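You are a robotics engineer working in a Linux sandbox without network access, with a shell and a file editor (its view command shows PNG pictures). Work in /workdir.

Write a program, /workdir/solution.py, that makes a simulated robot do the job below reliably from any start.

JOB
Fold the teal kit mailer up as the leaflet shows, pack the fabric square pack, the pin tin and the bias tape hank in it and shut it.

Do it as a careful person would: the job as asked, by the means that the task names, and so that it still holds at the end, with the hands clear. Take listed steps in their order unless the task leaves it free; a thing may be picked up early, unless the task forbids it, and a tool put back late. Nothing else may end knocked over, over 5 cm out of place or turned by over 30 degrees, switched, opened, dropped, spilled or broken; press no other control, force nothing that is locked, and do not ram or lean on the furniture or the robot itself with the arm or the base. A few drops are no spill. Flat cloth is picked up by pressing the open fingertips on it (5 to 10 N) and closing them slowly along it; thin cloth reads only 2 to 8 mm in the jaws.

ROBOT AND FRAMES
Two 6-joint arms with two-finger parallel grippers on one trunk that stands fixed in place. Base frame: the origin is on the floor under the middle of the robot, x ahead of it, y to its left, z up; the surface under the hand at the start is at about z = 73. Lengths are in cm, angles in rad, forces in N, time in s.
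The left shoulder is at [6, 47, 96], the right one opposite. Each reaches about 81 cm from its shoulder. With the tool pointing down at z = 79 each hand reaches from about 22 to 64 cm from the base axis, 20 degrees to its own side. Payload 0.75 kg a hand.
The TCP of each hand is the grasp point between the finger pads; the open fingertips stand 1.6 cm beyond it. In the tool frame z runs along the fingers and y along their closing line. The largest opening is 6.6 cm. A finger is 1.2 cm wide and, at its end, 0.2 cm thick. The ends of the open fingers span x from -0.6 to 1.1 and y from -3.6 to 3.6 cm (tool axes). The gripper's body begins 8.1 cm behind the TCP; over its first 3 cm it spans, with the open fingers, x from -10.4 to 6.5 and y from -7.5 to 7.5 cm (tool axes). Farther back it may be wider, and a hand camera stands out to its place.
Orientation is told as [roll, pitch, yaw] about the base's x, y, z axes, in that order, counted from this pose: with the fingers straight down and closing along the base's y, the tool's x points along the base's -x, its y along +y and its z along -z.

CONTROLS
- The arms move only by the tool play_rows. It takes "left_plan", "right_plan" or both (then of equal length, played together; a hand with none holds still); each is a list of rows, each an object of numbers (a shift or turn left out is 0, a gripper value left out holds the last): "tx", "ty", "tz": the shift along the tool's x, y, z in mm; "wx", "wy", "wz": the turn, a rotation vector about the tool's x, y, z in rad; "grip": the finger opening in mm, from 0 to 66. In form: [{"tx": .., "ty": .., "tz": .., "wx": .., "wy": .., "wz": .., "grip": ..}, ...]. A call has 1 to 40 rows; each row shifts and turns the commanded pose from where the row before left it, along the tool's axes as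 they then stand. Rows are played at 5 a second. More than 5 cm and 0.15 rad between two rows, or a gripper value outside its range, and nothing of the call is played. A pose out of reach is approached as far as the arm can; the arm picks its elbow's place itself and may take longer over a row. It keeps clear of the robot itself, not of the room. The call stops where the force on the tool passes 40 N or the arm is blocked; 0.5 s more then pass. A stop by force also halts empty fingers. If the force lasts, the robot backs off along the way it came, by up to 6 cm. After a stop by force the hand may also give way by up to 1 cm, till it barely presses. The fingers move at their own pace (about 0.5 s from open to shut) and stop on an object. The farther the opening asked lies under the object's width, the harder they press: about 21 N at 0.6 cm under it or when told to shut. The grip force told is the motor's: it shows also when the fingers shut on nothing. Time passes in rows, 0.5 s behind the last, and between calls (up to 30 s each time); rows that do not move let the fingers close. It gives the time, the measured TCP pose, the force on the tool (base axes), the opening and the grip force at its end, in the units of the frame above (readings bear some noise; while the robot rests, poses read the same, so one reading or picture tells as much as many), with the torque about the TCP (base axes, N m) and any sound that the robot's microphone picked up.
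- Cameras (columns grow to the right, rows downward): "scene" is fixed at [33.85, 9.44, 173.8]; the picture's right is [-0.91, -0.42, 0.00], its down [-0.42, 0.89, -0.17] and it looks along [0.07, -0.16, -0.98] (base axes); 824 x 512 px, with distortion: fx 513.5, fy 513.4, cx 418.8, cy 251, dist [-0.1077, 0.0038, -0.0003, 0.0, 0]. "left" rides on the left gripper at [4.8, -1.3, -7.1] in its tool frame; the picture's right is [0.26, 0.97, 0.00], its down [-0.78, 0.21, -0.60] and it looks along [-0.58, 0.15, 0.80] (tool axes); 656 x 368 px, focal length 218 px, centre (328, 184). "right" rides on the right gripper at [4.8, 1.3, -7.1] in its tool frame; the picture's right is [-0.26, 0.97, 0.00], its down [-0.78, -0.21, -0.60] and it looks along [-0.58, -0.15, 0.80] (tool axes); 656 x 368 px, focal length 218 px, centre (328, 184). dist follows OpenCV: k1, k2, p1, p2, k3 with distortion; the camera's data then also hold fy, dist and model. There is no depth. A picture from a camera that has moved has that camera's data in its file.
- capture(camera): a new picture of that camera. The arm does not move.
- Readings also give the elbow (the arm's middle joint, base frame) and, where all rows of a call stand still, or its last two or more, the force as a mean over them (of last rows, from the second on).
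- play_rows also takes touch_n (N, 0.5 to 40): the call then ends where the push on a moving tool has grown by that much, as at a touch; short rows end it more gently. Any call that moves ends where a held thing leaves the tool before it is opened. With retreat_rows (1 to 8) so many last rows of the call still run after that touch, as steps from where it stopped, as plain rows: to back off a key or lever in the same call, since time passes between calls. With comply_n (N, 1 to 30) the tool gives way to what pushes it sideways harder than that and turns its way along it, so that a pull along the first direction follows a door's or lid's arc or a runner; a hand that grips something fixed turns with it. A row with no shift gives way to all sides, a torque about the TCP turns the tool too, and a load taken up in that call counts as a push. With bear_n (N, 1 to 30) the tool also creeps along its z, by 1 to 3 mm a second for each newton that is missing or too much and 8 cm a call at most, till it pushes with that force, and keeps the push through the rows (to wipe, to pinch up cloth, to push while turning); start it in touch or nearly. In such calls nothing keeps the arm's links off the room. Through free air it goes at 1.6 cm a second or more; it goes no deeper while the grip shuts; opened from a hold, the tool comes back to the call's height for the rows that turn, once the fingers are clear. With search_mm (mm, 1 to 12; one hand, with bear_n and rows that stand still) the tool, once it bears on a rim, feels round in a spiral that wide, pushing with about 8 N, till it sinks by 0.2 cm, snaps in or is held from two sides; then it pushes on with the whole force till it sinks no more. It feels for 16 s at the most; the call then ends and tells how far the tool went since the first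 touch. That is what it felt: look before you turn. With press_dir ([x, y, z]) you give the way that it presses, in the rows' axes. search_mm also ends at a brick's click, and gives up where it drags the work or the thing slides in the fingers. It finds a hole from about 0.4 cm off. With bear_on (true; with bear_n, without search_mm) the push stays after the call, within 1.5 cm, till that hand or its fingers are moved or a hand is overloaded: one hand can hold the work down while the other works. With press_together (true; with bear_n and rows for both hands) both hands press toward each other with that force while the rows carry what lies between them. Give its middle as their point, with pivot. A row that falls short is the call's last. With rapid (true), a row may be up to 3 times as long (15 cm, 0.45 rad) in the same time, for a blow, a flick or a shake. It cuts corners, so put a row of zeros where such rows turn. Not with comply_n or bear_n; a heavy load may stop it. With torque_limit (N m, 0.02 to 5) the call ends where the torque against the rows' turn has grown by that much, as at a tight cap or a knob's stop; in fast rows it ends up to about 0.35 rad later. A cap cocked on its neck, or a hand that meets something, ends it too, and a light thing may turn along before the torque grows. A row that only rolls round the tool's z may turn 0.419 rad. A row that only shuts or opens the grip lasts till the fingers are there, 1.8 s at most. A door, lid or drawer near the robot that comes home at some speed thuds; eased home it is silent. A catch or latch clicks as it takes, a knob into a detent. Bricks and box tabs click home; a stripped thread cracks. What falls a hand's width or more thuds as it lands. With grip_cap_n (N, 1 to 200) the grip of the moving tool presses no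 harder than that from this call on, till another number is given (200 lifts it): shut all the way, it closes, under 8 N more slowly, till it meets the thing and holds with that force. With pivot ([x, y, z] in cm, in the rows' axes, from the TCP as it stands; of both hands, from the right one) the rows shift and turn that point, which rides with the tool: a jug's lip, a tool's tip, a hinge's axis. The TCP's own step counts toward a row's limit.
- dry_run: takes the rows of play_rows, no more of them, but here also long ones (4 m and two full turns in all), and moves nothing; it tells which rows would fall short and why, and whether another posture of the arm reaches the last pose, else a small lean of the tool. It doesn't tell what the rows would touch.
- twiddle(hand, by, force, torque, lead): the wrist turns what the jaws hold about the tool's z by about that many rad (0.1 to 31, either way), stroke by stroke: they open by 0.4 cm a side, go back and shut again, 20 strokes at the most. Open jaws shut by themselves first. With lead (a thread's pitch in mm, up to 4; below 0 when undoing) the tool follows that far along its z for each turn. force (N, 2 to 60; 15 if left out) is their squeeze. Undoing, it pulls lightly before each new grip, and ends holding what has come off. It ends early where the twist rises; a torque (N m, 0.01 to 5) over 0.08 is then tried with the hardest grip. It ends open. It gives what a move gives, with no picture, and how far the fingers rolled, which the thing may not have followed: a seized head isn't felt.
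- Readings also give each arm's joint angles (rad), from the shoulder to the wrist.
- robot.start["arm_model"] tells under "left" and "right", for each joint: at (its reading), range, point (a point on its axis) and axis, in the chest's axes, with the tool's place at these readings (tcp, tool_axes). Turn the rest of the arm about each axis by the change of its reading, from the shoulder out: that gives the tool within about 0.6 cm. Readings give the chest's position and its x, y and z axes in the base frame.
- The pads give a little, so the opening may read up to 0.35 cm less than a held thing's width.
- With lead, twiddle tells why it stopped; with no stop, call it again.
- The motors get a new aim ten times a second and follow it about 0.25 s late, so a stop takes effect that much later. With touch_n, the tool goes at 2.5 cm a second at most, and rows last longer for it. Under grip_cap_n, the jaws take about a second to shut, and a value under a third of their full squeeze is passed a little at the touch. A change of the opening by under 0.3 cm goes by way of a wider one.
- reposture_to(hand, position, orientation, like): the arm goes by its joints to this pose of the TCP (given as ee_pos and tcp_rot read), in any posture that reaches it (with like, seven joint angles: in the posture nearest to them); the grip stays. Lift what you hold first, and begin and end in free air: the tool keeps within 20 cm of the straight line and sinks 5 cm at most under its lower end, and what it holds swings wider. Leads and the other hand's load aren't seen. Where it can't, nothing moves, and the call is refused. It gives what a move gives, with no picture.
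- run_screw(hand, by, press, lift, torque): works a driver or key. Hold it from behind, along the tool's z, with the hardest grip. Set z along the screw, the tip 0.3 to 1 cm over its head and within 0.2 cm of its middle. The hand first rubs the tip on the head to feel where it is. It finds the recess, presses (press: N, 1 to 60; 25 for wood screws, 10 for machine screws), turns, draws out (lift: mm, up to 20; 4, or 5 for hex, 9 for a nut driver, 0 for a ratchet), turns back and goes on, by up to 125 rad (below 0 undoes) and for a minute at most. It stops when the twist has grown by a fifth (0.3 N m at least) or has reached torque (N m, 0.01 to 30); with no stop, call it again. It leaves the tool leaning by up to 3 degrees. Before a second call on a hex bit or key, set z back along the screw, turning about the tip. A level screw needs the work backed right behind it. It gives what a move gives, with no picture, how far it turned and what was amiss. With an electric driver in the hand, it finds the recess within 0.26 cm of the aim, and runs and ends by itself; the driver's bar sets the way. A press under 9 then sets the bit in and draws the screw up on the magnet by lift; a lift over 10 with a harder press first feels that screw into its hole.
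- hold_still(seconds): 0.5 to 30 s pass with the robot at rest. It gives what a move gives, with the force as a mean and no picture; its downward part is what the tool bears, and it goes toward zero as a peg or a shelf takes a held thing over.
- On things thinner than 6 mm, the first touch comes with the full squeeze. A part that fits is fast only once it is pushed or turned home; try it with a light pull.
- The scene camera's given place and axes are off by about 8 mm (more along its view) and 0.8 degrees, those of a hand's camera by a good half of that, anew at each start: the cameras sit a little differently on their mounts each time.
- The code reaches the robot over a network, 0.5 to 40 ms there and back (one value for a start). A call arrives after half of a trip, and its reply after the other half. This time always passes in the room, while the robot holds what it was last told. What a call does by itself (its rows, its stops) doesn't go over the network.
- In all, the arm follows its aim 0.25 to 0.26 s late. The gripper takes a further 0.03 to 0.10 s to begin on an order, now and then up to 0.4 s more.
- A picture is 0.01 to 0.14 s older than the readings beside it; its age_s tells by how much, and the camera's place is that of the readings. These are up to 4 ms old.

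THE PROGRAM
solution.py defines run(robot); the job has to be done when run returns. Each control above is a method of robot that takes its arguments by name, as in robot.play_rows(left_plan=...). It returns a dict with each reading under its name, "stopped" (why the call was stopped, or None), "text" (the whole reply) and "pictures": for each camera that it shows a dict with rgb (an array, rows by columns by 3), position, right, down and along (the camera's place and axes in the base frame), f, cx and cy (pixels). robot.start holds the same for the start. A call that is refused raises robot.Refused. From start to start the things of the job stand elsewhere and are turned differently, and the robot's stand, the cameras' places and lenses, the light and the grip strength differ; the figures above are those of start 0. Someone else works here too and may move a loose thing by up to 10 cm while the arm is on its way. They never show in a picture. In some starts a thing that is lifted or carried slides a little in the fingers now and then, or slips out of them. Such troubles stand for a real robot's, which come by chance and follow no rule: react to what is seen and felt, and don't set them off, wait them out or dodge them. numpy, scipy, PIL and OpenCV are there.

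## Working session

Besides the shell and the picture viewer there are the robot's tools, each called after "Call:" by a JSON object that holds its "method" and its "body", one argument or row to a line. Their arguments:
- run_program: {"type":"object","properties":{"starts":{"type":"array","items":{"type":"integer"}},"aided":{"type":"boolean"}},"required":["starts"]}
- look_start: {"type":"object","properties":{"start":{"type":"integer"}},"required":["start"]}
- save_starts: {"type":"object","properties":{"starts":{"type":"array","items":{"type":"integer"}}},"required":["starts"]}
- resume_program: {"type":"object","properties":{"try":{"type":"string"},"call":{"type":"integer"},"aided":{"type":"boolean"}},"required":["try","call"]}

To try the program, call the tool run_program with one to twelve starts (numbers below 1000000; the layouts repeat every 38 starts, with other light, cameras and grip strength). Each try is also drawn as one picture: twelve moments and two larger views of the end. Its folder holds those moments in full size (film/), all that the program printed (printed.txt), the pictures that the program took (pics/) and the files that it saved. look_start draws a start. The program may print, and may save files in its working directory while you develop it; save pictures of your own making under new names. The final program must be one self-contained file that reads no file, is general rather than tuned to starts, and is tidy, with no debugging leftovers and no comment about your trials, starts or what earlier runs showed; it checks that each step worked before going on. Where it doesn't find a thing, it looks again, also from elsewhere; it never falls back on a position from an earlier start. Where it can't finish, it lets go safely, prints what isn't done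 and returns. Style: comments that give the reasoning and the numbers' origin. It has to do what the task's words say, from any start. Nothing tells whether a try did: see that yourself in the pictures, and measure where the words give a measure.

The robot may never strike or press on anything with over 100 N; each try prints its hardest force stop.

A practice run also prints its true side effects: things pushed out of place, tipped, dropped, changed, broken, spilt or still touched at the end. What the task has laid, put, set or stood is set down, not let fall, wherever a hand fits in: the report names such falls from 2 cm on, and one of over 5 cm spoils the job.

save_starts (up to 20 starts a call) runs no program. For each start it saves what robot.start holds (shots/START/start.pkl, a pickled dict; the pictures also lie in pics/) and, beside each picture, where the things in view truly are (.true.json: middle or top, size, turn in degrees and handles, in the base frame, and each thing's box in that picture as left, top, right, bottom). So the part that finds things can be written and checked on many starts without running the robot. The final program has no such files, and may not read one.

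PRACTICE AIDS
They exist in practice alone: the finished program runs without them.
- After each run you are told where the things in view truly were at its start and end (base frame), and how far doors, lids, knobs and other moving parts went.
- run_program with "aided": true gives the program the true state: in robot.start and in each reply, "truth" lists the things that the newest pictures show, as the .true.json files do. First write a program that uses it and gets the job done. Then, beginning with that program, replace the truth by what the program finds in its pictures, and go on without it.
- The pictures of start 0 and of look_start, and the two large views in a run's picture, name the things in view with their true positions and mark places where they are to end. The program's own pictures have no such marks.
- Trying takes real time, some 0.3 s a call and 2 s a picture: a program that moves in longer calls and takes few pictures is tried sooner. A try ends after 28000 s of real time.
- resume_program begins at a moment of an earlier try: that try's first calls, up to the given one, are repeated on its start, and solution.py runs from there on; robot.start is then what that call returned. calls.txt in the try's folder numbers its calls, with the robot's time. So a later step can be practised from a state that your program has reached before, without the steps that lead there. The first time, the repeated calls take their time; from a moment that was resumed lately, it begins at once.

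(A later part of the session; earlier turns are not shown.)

```bash
cd /workdir; ls; ls src exp an; wc -l src/*.py exp/e31.py exp/e29.py exp/e26.py
```

```text
an
build.py
dev
exp
pics
runs
shots
solution.py
src
start0
tmp
an:
box.txt
cal.pkl
cal.py
carve.py
fr.py
fr2.py
fr3.py
half.json
kin.py
lay.py
lib.py
occ.npy
q.py
stiff.py
stiff2.py
t1.py
tips.py
tips2.py
top.py
tw.py
twin.py
vis.py

exp:
common.py
e10.py
e11.py
e12.py
e13.py
e14.py
e15.py
e16.py
e17.py
e18.py
e19.py
e2.py
e20.py
e21.py
e22.py
e23.py
e24.py
e25.py
e26.py
e27.py
e28.py
e29.py
e3.py
e30.py
e31.py
e4.py
e5.py
e6.py
e7.py
e8.py
e9.py
old_fold.py
roll.py

src:
a_geom.py
b_model.py
c_vision.py
d_arms.py
e_plan.py
f_rig.py
g_fold.py
w_tmp.py
x_dev.py
  117 src/a_geom.py
  101 src/b_model.py
  257 src/c_vision.py
  103 src/d_arms.py
  120 src/e_plan.py
  124 src/f_rig.py
  288 src/g_fold.py
   15 src/w_tmp.py
   69 src/x_dev.py
   57 exp/e31.py
   22 exp/e29.py
   23 exp/e26.py
 1296 total
```

```bash
cd /workdir; cat src/a_geom.py src/b_model.py
```

```text
import re
from dataclasses import dataclass, field, replace
from functools import partial

import cv2
import numpy as np
from scipy.ndimage import map_coordinates
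from scipy.spatial.distance import cdist
from scipy.spatial.transform import Rotation

# ---------------------------------------------------------------- geometry

X, Y, Z = np.eye(3)
SIDES = {'left': 1, 'right': -1}
OTHER = {'left': 'right', 'right': 'left'}


def vec(*numbers):
    return np.array(numbers, float)


def unit(v):
    return v / np.linalg.norm(v)


def sind(degrees):
    return np.sin(np.radians(degrees))


def cosd(degrees):
    return np.cos(np.radians(degrees))


def spin(rotvec):
    """Rotation matrix of a rotation vector (rad)."""
    return cv2.Rodrigues(np.array(rotvec, float))[0]


def turn(axis, degrees):
    return spin(np.radians(degrees) * axis)


def rotvec_of(matrix):
    return Rotation.from_matrix(matrix).as_rotvec()


def attitude(yaw=0, du=0, dv=0):
    """Tool axes: fingers down and closing along the second axis, turned by yaw,
    then leaned so that the hand's body moves du and dv degrees along the first two axes."""
    return spin(np.radians([-dv, du, 0])) @ turn(Z, yaw) @ np.diag([-1., 1., -1.])


# ---------------------------------------------------------------- arm kinematics

# Link sizes as robot.start['arm_model'] gives them (cm). The model's third joint is a dummy.
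UPPER_ARM, FOREARM, HAND = vec(5.955, 0, 30), 30., 20.
# The usable ranges. Near the straight elbow (0.196) and wrist (0) small moves need wild joint turns,
# and the shoulder keeps 0.05 in reserve for pressing.
JOINT_LOW = vec(-3., -1.8, .55, -3., .2, -3.)
JOINT_HIGH = vec(3., 1.17, 3.05, 3., 2.15, 3.)
JOINT_RESERVE, LONGEST_SPAN = .08, 59.3
LINK_TO_TOOL = np.array([[0, 0, 1.], [0, 1, 0], [-1, 0, 0]])


def shoulder(side):
    return vec(6, 47 * SIDES[side], 96)


def read_joints(side, reading):
    """The six joint angles, signed so that both arms share one model."""
    q = np.array(reading[side + '_joint angles'])[[0, 1, 3, 4, 5, 6]]
    return q * [-1, 1, 1, -1, 1, -1] if side == 'left' else q


def forward(side, q):
    """TCP, tool axes, and a point on and the direction of each joint's axis."""
    base = spin(q[0] * Z)
    upper = base @ spin(q[1] * Y)
    fore = upper @ spin((q[2] - np.pi / 2) * Y)
    rolled = fore @ spin(q[3] * X)
    hand = rolled @ spin(q[4] * Y)
    top = shoulder(side)
    elbow = top + upper @ UPPER_ARM
    wrist = elbow + FOREARM * fore[:, 0]
    points = np.array([top, top, elbow, wrist, wrist, wrist])
    axes = np.array([Z, base[:, 1], base[:, 1], fore[:, 0], rolled[:, 1], hand[:, 0]])
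    return wrist + HAND * hand[:, 0], hand @ spin(q[5] * X) @ LINK_TO_TOOL, points, axes


def inverse(side, tcp, axes, near=None):
    """Joint angles for a tool pose; of the wrist's two solutions the one closer to near."""
    wrist = tcp - HAND * axes[:, 2] - shoulder(side)
    upper = np.linalg.norm(UPPER_ARM)
    span = min(np.linalg.norm(wrist), upper + FOREARM - 1e-3)
    azimuth = np.arctan2(wrist[1], wrist[0])
    slope = np.arctan2(wrist[2], np.hypot(*wrist[:2]))
    upper_slope = slope + np.arccos((upper ** 2 + span ** 2 - FOREARM ** 2) / (2 * upper * span))
    fore_slope = slope - np.arccos((FOREARM ** 2 + span ** 2 - upper ** 2) / (2 * FOREARM * span))
    fore = spin(azimuth * Z) @ spin(-fore_slope * Y)
    along = fore.T @ axes[:, 2]
    pitch, roll = np.arccos(np.clip(along[0], -1, 1)), np.arctan2(along[1], -along[2])
    across = (fore @ spin(roll * X) @ spin(pitch * Y)).T @ axes[:, 1]
    lift = np.arctan2(UPPER_ARM[2], UPPER_ARM[0]) - upper_slope
    q = vec(azimuth, lift, np.pi / 2 - fore_slope - lift, roll, pitch, np.arctan2(across[2], across[1]))
    if near is None:
        return q
    flipped = q * [1, 1, 1, 1, -1, 1] + [0, 0, 0, np.pi, 0, np.pi]
    return min((near + (k - near + np.pi) % (2 * np.pi) - np.pi for k in (q, flipped)),
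               key=lambda k: np.abs(k - near).sum())


def joint_margin(side, tcp, axes):
    """How far (rad) the tightest joint is from its limit at this pose; below 0 is out of reach."""
    q = inverse(side, tcp, axes)
    return min((q - JOINT_LOW).min(), (JOINT_HIGH - q).min())


# ---------------------------------------------------------------- the mailer's shape

# Mailer frame: origin on the table under the middle of the base, u toward the lid, v to the left.
# The outlines (cm) were measured on the flat blank. The creases lie in the card's middle plane.
TABLE_Z, CARD = 73., .3


class Panel:
    def __init__(self, name, parent, hinge, outward, outline):
        self.name, self.parent = name, parent
        self.hinge, self.outward = vec(*hinge, CARD / 2), vec(*outward, 0)
        self.axis = np.cross(self.outward, Z)  # a positive angle folds the panel up
        corners = np.array([(u, v, CARD / 2) for u, v in outline])
        if np.cross(corners[1] - corners[0], corners[2] - corners[1])[2] < 0:
            corners = corners[::-1]
        self.corners = corners
        self.edges = np.roll(corners, -1, 0) - corners
        self.normals = np.array([unit(np.cross(edge, Z)) for edge in self.edges])

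    def on_crease(self, *points):
        return self.parent and all(abs((p - self.hinge) @ self.outward) < .01 for p in points)


def make_panels():
    def both(half):
        return half + [(u, -v) for u, v in reversed(half)]

    panels = [Panel('base', None, (0, 0), (1, 0), both([(-5.65, 9.3), (5.65, 9.3)])),
              Panel('front', 'base', (-5.65, 0), (-1, 0), both([(-11.85, 9), (-5.65, 9)])),
              Panel('back', 'base', (5.65, 0), (1, 0), both([(5.65, 9), (12, 9)])),
              Panel('lid', 'back', (12, 0), (1, 0), both([(12, 8.2), (23.05, 8.2)])),
              Panel('tuck', 'lid', (23.05, 0), (1, 0),
                    both([(23.05, 7.75), (26.55, 7.75), (27.65, 7.45), (28.45, 6.65), (28.75, 5.55)]))]
    for side, s in SIDES.items():
        for name, parent, crease, outline in (
                ('front ear', 'front', 9, [(-11.65, 9), (-11.52, 11.65), (-10.17, 14.13),
                                           (-6.35, 14.13), (-6, 13.8), (-6, 9)]),
                ('back ear', 'back', 9, [(11.75, 9), (11.6, 11.7), (10.2, 14.13),
                                         (6.35, 14.13), (6, 13.8), (6, 9)]),
                ('outer', 'base', 9.3, [(-5.77, 9.3), (-5.77, 15.65), (5.77, 15.65), (5.77, 9.3)]),
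                ('top', side + ' outer', 15.65, [(-5.35, 15.65), (-5.33, 16.4), (5.33, 16.4), (5.35, 15.65)]),
                ('inner', side + ' top', 16.4, [(-5.33, 16.4), (-5.02, 22.37), (5.02, 22.37), (5.33, 16.4)]),
                ('wing', 'lid', 8.2, [(12.25, 8.2), (12.7, 9.6), (13.4, 10.7), (14.4, 11.7), (15.6, 12.65),
                                      (17, 13.57), (20.5, 13.57), (22.38, 8.2)])):
            panels.append(Panel(f'{side} {name}', parent, (0, s * crease), (0, s), [(u, s * v) for u, v in outline]))
    return panels


PANELS = make_panels()
INDEX = {panel.name: i for i, panel in enumerate(PANELS)}


def lineage(i):
    """The panel's number and those of all panels between it and the base."""
    return [i] + lineage(INDEX[PANELS[i].parent]) if i else []


CARRIED_BY = np.array([[j in lineage(i) for j in range(len(PANELS))] for i in range(len(PANELS))])


def edge_samples(step=.4):
    """Points on all cut edges and creases: panel, place, outward normal, and whether it is a cut."""
    samples = []
    for i, panel in enumerate(PANELS):
        children = [p for p in PANELS if p.parent == panel.name]
        for start, edge, normal in zip(panel.corners, panel.edges, panel.normals):
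            if any(child.on_crease(start, start + edge) for child in children):
                continue
            count = max(1, int(np.linalg.norm(edge) / step))
            for point in start + np.outer((np.arange(count) + .5) / count, edge):
                in_notch = point[0] < -11 and abs(point[1]) < 1.3
                on_tab = abs(point[1]) > 22.3 and 1.8 < abs(point[0]) < 4.1
                if panel.on_crease(start, start + edge):
                    samples += [(i, point, normal, False), (i, point, -normal, False)]
                elif not in_notch and not on_tab:
                    samples.append((i, point, normal, True))
    return [np.array(column) for column in zip(*samples)]


def place_panels(origin, axes, angles):
    """Rotation and shift that take each panel from the flat blank to its place."""
    rotations, shifts = [axes], [origin]
    for panel, angle in zip(PANELS[1:], angles[1:]):
        parent = INDEX[panel.parent]
        rotation = rotations[parent] @ turn(panel.axis, angle)
        rotations.append(rotation)
        shifts.append(shifts[parent] + (rotations[parent] - rotation) @ panel.hinge)
    return np.array(rotations), np.array(shifts)


def cast_rays(placed, eye, points, grow=0.):
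    """For each panel and point: where the ray from the eye meets the panel (1 = at the point), or inf."""
    hits = []
    for panel, rotation, shift in zip(PANELS, *placed):
        start, ways = (eye - shift) @ rotation, (points - eye) @ rotation
        t = (CARD / 2 - start[2]) / (ways[:, 2] + 1e-12)
        beyond = (start + t[:, None] * ways) @ panel.normals.T - (panel.corners * panel.normals).sum(1)
        hits.append(np.where((t > 0) & (beyond.max(1) < grow), t, np.inf))
    return np.array(hits)
```

```bash
cd /workdir; cat src/c_vision.py src/d_arms.py
```

```text
# ---------------------------------------------------------------- seeing

class View:
    """One picture with its camera's data, white-balanced on the table."""

    def __init__(self, name, reply):
        self.name, self.data = name, reply['pictures'][name]
        self.eye = np.array(self.data['position'], float)
        axes = np.stack([self.data[k] for k in ('right', 'down', 'along')], 1)
        self.axes = Rotation.from_matrix(axes).as_matrix()
        self.joints = read_joints(name, reply) if name in SIDES else None
        rgb = self.data['rgb'].astype(np.float32)
        # The table is the largest thing that is bright in all three colours. It is cream, not grey.
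        dimmest = rgb.min(2)
        table = (dimmest >= np.percentile(dimmest, 80)) & (dimmest <= np.percentile(dimmest, 95))
        self.rgb = rgb / np.maximum(np.median(rgb[table], 0), 60) * np.float32([1, .97, .88])
        red, green = cv2.GaussianBlur(self.rgb, (0, 0), .6).transpose(2, 0, 1)[:2]
        self.teal = (green - red) / (green + red + .15)  # about 0.3 on the card, under 0.05 elsewhere
        self.red = red

    def pixels(self, pose, points):
        """Pixel coordinates and depth of points, seen from the pose (axes, eye)."""
        local = (points - pose[1]) @ pose[0]
        depth = local[..., 2]
        x, y = (local[..., k] / np.maximum(depth, .5) for k in (0, 1))
        data = self.data
        if 'dist' in data:
            k1, k2, p1, p2, k3 = data['dist']
            r2 = np.minimum(x * x + y * y, 1.5)
            radial = 1 + k1 * r2 + k2 * r2 ** 2 + k3 * r2 ** 3
            x, y = (x * radial + 2 * p1 * x * y + p2 * (r2 + 2 * x * x),
                    y * radial + 2 * p2 * x * y + p1 * (r2 + 2 * y * y))
        return np.stack([data['cx'] + data['f'] * x, data['cy'] + data.get('fy', data['f']) * y], -1) - .5, depth

    def sample(self, image, pixels, outside=0.):
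        return map_coordinates(image, [pixels[..., 1], pixels[..., 0]], order=1, cval=outside)

    def votes(self):
        """1 on card, -1 on anything else that is bright, 0 on the dark robot, which may hide either."""
        return np.where(self.teal > .15, 1, np.where(self.red > .45, -1, 0)).astype(np.float32)

    def find_edges(self, pixels, normals, reach):
        """Along each normal, the offset (px) of the sharpest step from teal to something lighter."""
        steps = np.arange(-np.ceil(reach.max()) - 2, np.ceil(reach.max()) + 2.1, .5)
        lines = pixels[:, None] + steps[None, :, None] * normals[:, None]
        teal, red = self.sample(self.teal, lines, np.nan), self.sample(self.red, lines, np.nan)
        lighter = (red[:, 8:] > red[:, :-8] + .05) & (red[:, 8:] > .36)  # the fingers are darker than 0.36
        drop = np.where(lighter & (teal[:, :-8] > .15), teal[:, :-8] - teal[:, 8:], 0)
        drop *= np.clip(1.2 - .5 * (steps[4:-4] / reach[:, None]) ** 2, 0, 1) * (np.abs(steps[4:-4]) <= reach[:, None])
        best, rows = drop.argmax(1), np.arange(len(pixels))
        # Blur mixes colours linearly, so the edge lies where green minus red is at half height.
        window = self.sample(self.rgb[..., 1] - self.rgb[..., 0], lines[rows[:, None], best[:, None] + np.arange(9)])
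        share = np.clip((window - window[:, -1:]) / np.maximum(window[:, :1] - window[:, -1:], 1e-3), 0, 1)
        return steps[best] + .5 * (share.sum(1) - .5), drop[rows, best] > .13


class Tracker:
    """Kalman filter over all that the pictures of the mailer tell.

    The motors' readings are off by a constant angle in each joint, which puts the fingertips
    up to 1 cm from where they are read, and the cameras sit askew. The blank's outline is known,
    so each picture of it corrects these errors along with its own pose and crease angles.
    Lengths are in cm and angles in degrees.
    """
    JOINTS = {'right': slice(0, 6), 'left': slice(6, 12)}
    MOUNT = {'right': slice(12, 18), 'left': slice(18, 24), 'scene': slice(24, 30)}
    JITTER = slice(30, 36)  # what one picture's camera pose has beyond the model
    POSE = slice(36, 42)    # x, y, z, roll, pitch, yaw of the mailer
    CREASES = 42            # then one angle for each panel

    def __init__(self):
        hand_mount, scene_mount = [.3] * 3 + [.3] * 3, [.8] * 3 + [1.2] * 3
        spread = [1.6] * 12 + hand_mount * 2 + scene_mount + [0] * 6 + [0, 0, .01, .02, .02, 0] + [.1] * len(PANELS)
        self.cov = np.diag(np.square(spread)) + 1e-8 * np.eye(len(spread))
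        self.state = np.zeros(len(spread))
        self.state[self.POSE] = 33, -15, TABLE_Z, 0, 0, 0
        self.samples = edge_samples()

    def offsets(self, side):
        return np.radians(self.state[self.JOINTS[side]])

    def frame(self, state=None):
        pose = (self.state if state is None else state)[self.POSE]
        return pose[:3].copy(), turn(Z, pose[5]) @ turn(Y, pose[4]) @ turn(X, pose[3])

    def pose(self):
        return self.state[self.POSE][[0, 1, 5]]

    def angle(self, name):
        return self.state[self.CREASES + INDEX[name]]

    def angles(self):
        return self.state[self.CREASES:].copy()

    def doubt(self, name):
        return np.sqrt(self.cov.diagonal()[self.CREASES + INDEX[name]])

    def placed(self, state=None):
        state = self.state if state is None else state
        return place_panels(*self.frame(state), state[self.CREASES:])

    def reset(self, i, value, spread):
        self.state[i] = value
        self.cov[i, :] = self.cov[:, i] = 0
        self.cov[i, i] = spread ** 2

    def expect(self, name, angle, spread):
        self.reset(self.CREASES + INDEX[name], angle, spread)

    def loosen(self, shift, yaw):
        """The mailer may have slid."""
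        for i, spread in zip((0, 1, 5), (shift, shift, yaw)):
            self.cov[self.POSE.start + i, self.POSE.start + i] += spread ** 2

    def camera(self, view, state=None):
        """The camera's true axes and place, and the axes of the joints that carry it."""
        state = self.state if state is None else state
        axes, eye, joints = view.axes, view.eye, None
        if view.name in SIDES:
            tcp, tool = forward(view.name, view.joints)[:2]
            true_tcp, true_tool, *joints = forward(view.name, view.joints + np.radians(state[self.JOINTS[view.name]]))
            axes, eye = true_tool @ tool.T @ axes, true_tcp + true_tool @ tool.T @ (eye - tcp)
        error = state[self.MOUNT[view.name]] + state[self.JITTER]
        return axes @ spin(np.radians(error[:3])), eye + axes @ error[3:], joints

    def visible_edges(self, view, state):
        """The samples at which the picture should show teal ending: panel, flat point, flat way outward."""
        axes, eye, _ = self.camera(view, state)
        placed = self.placed(state)
        owner, flat, normal, cut = self.samples
        rotation, shift = placed[0][owner], placed[1][owner]
        sight = flat - np.einsum('nji,nj->ni', rotation, eye - shift)
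        distance = np.linalg.norm(sight, axis=1)
        sight /= distance[:, None]
        along = np.cross(Z, normal)
        across = np.cross(along, sight)
        across /= np.linalg.norm(across, axis=1)[:, None] + 1e-9
        across *= np.where((across * normal).sum(1) < 0, -1, 1)[:, None]
        # Only the card's faces are teal, its cut edges are brown. A crease is rounded.
        flat = flat + CARD / 2 * np.where(cut[:, None], -np.sign(sight[:, 2:]) * Z, across)
        points = np.einsum('nij,nj->ni', rotation, flat) + shift
        outward = np.einsum('nij,nj->ni', rotation, across)
        hits = cast_rays(placed, eye, points, .15)
        hits[owner, np.arange(len(owner))] = np.inf
        hidden = hits.min(0) < 1 - .5 / distance
        pixel = distance / view.data['f']
        clear = np.isinf(cast_rays(placed, eye, points + outward * (.2 + 2 * pixel)[:, None], .1).min(0))
        brown = cut & (-(sight * normal).sum(1) * CARD > 2.2 * pixel)
        broad = ~cut | (np.abs(sight[:, 2]) > .12)
        pixels, depth = view.pixels((axes, eye), points)
        inside = (depth > 3) & (pixels > 4).all(1) & (pixels < np.array(view.teal.shape[::-1]) - 5).all(1)
        keep = inside & ~hidden & (clear | brown) & broad & (np.abs((sight * along).sum(1)) < .95)
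        return owner[keep], flat[keep], across[keep], along[keep]

    def predict(self, view, state, owner, flat, across, along):
        """Pixels and picture normals of edge samples, and how the state moves them along those normals."""
        axes, eye, joints = self.camera(view, state)
        rotations, shifts = self.placed(state)
        points, across, along = (np.einsum('nij,nj->ni', rotations[owner], k) for k in (flat, across, along))
        points = points + shifts[owner]
        pixels = view.pixels((axes, eye), points)[0]
        slope = np.stack([view.pixels((axes, eye), points + .01 * k)[0] - pixels for k in (X, Y, Z)], 2) / .01
        normals = np.einsum('nij,nj->ni', slope, along)[:, ::-1] * [1, -1]
        normals /= np.linalg.norm(normals, axis=1)[:, None]
        normals *= np.sign(np.einsum('ni,nij,nj->n', normals, slope, across))[:, None]
        pull = np.einsum('ni,nij->nj', normals, slope)
        moment = np.cross(points, pull)

        def swing(pivots, directions):
            return np.radians(moment @ directions.T - pull @ np.cross(directions, pivots).T)

        jacobian = np.zeros((len(points), len(state)))
        jacobian[:, self.MOUNT[view.name]] = jacobian[:, self.JITTER] = -np.hstack([swing(eye, axes.T), pull @ axes])
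        if joints:
            jacobian[:, self.JOINTS[view.name]] = -swing(*joints)
        jacobian[:, self.POSE] = np.hstack([pull, swing(shifts[0], rotations[0].T)])
        pivots = np.einsum('nij,nj->ni', rotations, [p.hinge for p in PANELS]) + shifts
        directions = np.einsum('nij,nj->ni', rotations, [p.axis for p in PANELS])
        jacobian[:, self.CREASES:] = swing(pivots, directions) * CARRIED_BY[owner]
        return pixels, normals, jacobian

    def update(self, view):
        """Fit the state to the picture's edges. Returns how many fit, and their share of those found."""
        for i, spread in zip(range(self.JITTER.start, self.JITTER.stop), [.12] * 3 + [.04] * 3):
            self.reset(i, 0, spread)
        state, cov, information = self.state.copy(), self.cov, np.linalg.inv(self.cov)
        fitting = found = np.zeros(0, bool)
        for widest in (40, 25, 15, 9, 5, 3, 3):
            edges = self.visible_edges(view, state)
            if len(edges[0]) < 20:
                return 0, 0.
            pixels, normals, jacobian = self.predict(view, state, *edges)
            reach = np.minimum(3 + 2.5 * np.sqrt((jacobian @ self.cov * jacobian).sum(1)), widest)
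            offset, found = view.find_edges(pixels, normals, reach)
            target = pixels + offset[:, None] * normals
            for _ in range(3):
                pixels, normals, jacobian = self.predict(view, state, *edges)
                miss = ((target - pixels) * normals).sum(1)
                # Neighbouring samples share their errors, so each counts as a third of a measurement.
                noise = np.hypot(reach / 5, .03 * np.linalg.norm(jacobian[:, self.POSE][:, :3], axis=1))
                weight = found / (1 + (miss / noise) ** 2) / (3 * noise ** 2)
                cov = np.linalg.inv(information + jacobian.T @ (weight[:, None] * jacobian))
                state = state + cov @ (jacobian.T @ (weight * miss) + information @ (self.state - state))
            fitting = found & (np.abs(miss) < 1.5 * noise)
        share = fitting.sum() / max(found.sum(), 1)
        if fitting.sum() >= 20 and share > .6:
            self.state, self.cov = state, cov
            self.state[self.JITTER] = 0
        return fitting.sum(), share

    def touch(self, side, joints, at, height):
        """A tool point is known to rest at this height over the table."""
        tcp, tool, points, axes = forward(side, joints + self.offsets(side))
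        point, jacobian = tcp + tool @ at, np.zeros(len(self.state))
        jacobian[self.JOINTS[side]] = np.radians(np.cross(axes, point - points)[:, 2])
        miss, variance = TABLE_Z + height - point[2], jacobian @ self.cov @ jacobian + .06 ** 2
        if abs(miss) < .5:  # farther off, it is not there that the finger has stopped
            gain = self.cov @ jacobian / variance
            self.state, self.cov = self.state + gain * miss, self.cov - np.outer(gain, gain) * variance

    def outlines(self, state):
        return [panel.corners @ rotation.T + shift for panel, rotation, shift in zip(PANELS, *self.placed(state))]

    def search_pose(self, view, yaws):
        """Find the mailer anywhere on the table by its silhouette in a picture from above."""
        cell, low, size = .5, vec(-10, -85), (260, 260)
        axes, eye, _ = self.camera(view)
        grid = np.dstack([low + cell * np.indices(size).transpose(1, 2, 0), np.full(size, TABLE_Z)])
        votes = view.sample(view.votes(), view.pixels((axes, eye), grid)[0])
        best = (-np.inf,)
        for yaw in yaws:
            state = self.state.copy()
            state[self.POSE.start + 5] = yaw
            shadows = [(eye + (c - eye) * (eye[2] - TABLE_Z) / (eye[2] - c[:, 2:]))[:, :2] for c in self.outlines(state)]
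            corner, far = np.vstack(shadows).min(0), np.vstack(shadows).max(0)
            shape = np.zeros(((far - corner) / cell + 2).astype(int), np.float32)
            for shadow in shadows:
                cv2.fillConvexPoly(shape, ((shadow - corner)[:, ::-1] / cell * 16).astype(np.int32), 1, shift=4)
            scores = cv2.matchTemplate(votes, shape, cv2.TM_CCORR)
            place = low + cell * np.array(np.unravel_index(scores.argmax(), scores.shape))
            best = max(best, (scores.max(), scores.max() / shape.sum(), *(self.pose()[:2] + place - corner), yaw))
        for i, value, spread in zip((0, 1, 5), best[2:], (2., 2., 4.)):
            self.reset(self.POSE.start + i, value, spread)
        return best[1]

    def agreement(self, view, state=None):
        """Pixels of card less pixels of table within the silhouette that the state gives."""
        state = self.state if state is None else state
        pose = self.camera(view, state)[:2]
        shape = np.zeros(view.teal.shape, np.uint8)
        for corners in self.outlines(state):
            pixels, depth = view.pixels(pose, corners)
            if depth.min() > 1:
                cv2.fillConvexPoly(shape, (pixels * 16).astype(np.int32), 1, shift=4)
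        return view.votes()[shape > 0]


# ---------------------------------------------------------------- moving

TIP = vec(.4, 0, 1.48)  # the middle between the fingertips' ends, as the hand cameras and touches show it
OPEN, SHUT = 6.6, 0.

# The soft joints, fitted to readings of free moves: how far each sags (rad) under a unit of the
# arm's own weight, its friction's dead band (rad), and how far it gives (rad per N cm).
SAG = vec(0, 8.4, 5.7, 28.6, 15.9, 25.7) / 1000
DEAD_BAND, DEAD_BAND_PER_SAG = vec(4.5, 0, 8.1, 3, 3.2, 7) / 1000, vec(0, .66, .15, 0, 0, 0)
GIVE = vec(5.5, 4.6, 4.6, 18, 15, 40) / 1e5


class Unfinished(Exception):
    """A step has failed for good."""


@dataclass
class Way:
    """A waypoint in the mailer's frame for the tool point `at`. Axes and grip (cm) left out stay as they are."""
    point: tuple
    axes: np.ndarray = None
    grip: float = None
    at: tuple = tuple(TIP)
    push: tuple = (0, 0, 0)                    # the force (N) that the point is to exert there
    folds: dict = field(default_factory=dict)  # crease angles that will have changed by then
    touching: tuple = ()                       # panels that may lie against the working finger
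    slack: float = 30.                         # by how many degrees the planner may readily turn the hand
    loose: bool = False                        # whether it may also shift the point

    def __post_init__(self):
        self.point, self.at, self.push = vec(*self.point), vec(*self.at), vec(*self.push)

    def but(self, **changes):
        return replace(self, **changes)


class Arm:
    """Turns true tool poses into rows, making up for reading errors, sag and friction."""

    def __init__(self, side, reading, tracker):
        self.side, self.tracker = side, tracker
        self.read = self.goal = read_joints(side, reading)  # where the joints are, and are meant to be
        self.lag, self.push, self.grip = np.zeros(6), np.zeros(3), OPEN
        self.aim = self.goal - self.sag(self.goal)          # what the controller is believed to be told

    def pose(self, joints=None):
        """True TCP and tool axes at these readings (by default the ones meant)."""
        return forward(self.side, (self.goal if joints is None else joints) + self.tracker.offsets(self.side))[:2]

    def sag(self, joints):
        _, tool, points, axes = forward(self.side, joints)
        levers = (np.outer([1.81, 1.81, 0, 0, 0, 0], points[2] - points[1])
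                  + np.outer([1.28, 1.28, 1.28, 0, 0, 0], points[3] - points[2]) + tool @ vec(-1.5, 0, 10))
        return SAG * (axes * np.cross(levers, -Z)).sum(1) / 30

    def expand(self, ways, frame, step):
        """Even steps through the waypoints: TCP, axes, grip and push, in the base frame."""
        origin, basis = frame
        (tcp, axes), push, grip, steps = self.pose(), self.push, self.grip, []
        for way in ways:
            start, end = tcp + axes @ way.at, origin + basis @ way.point
            twist = np.zeros(3) if way.axes is None else rotvec_of(axes.T @ basis @ way.axes)
            grip = grip if way.grip is None else way.grip
            count = int(np.ceil(max(.5, np.linalg.norm(end - start) / step - .05, np.linalg.norm(twist) / .115,
                                    np.linalg.norm(basis @ way.push - push) / 4)))
            for share in np.arange(1, count + 1) / count:
                now = axes @ spin(share * twist)
                steps.append((start + share * (end - start) - now @ way.at, now, grip,
                              push + share * (basis @ way.push - push)))
            tcp, axes, _, push = steps[-1]
        return steps

    def row(self, tcp, axes, grip, push):
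        offsets = self.tracker.offsets(self.side)
        goal = inverse(self.side, tcp, axes, self.goal + offsets) - offsets
        sag = self.sag(goal)
        band = DEAD_BAND + DEAD_BAND_PER_SAG * np.abs(sag)
        # A joint trails by its dead band. At a reversal the command crosses that band six times as fast as
        # the joint is to move, so it neither dwells there nor jumps back and forth.
        _, _, points, joint_axes = forward(self.side, goal)
        levers = GIVE[:, None] * np.cross(joint_axes, tcp + axes @ TIP - points)
        lag = np.clip(self.lag - 6 * (goal - self.goal + levers @ (push - self.push)), -band, band)
        give = levers @ push
        aim = goal - sag - lag + give
        (old, old_axes), (new, new_axes) = forward(self.side, self.aim)[:2], forward(self.side, aim)[:2]
        shift, twist = old_axes.T @ (new - old) * 10, rotvec_of(old_axes.T @ new_axes)
        excess = max(np.linalg.norm(shift) / 49, np.linalg.norm(twist) / .148)
        if excess > 1:  # over the limits of a row: the next one makes up for the rest
            shift, twist = shift / excess, twist / excess
            aim = inverse(self.side, old + old_axes @ shift / 10, old_axes @ spin(twist), aim)
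        self.goal, self.aim, self.lag, self.push, self.grip = goal, aim, lag, push, grip
        return dict(zip(('tx', 'ty', 'tz', 'wx', 'wy', 'wz', 'grip'), map(float, (*shift, *twist, grip * 10))))

    def relax(self):
        """Mean to be just where the arm is, pushing nowhere, with every joint in the middle of its dead band."""
        self.goal, self.lag, self.push = self.read, np.zeros(6), np.zeros(3)

    def error(self, at=TIP):
        """Where the tool point is, less where it is meant to be."""
        (tcp, axes), (goal, goal_axes) = self.pose(self.read), self.pose()
        return tcp + axes @ at - goal - goal_axes @ at
```

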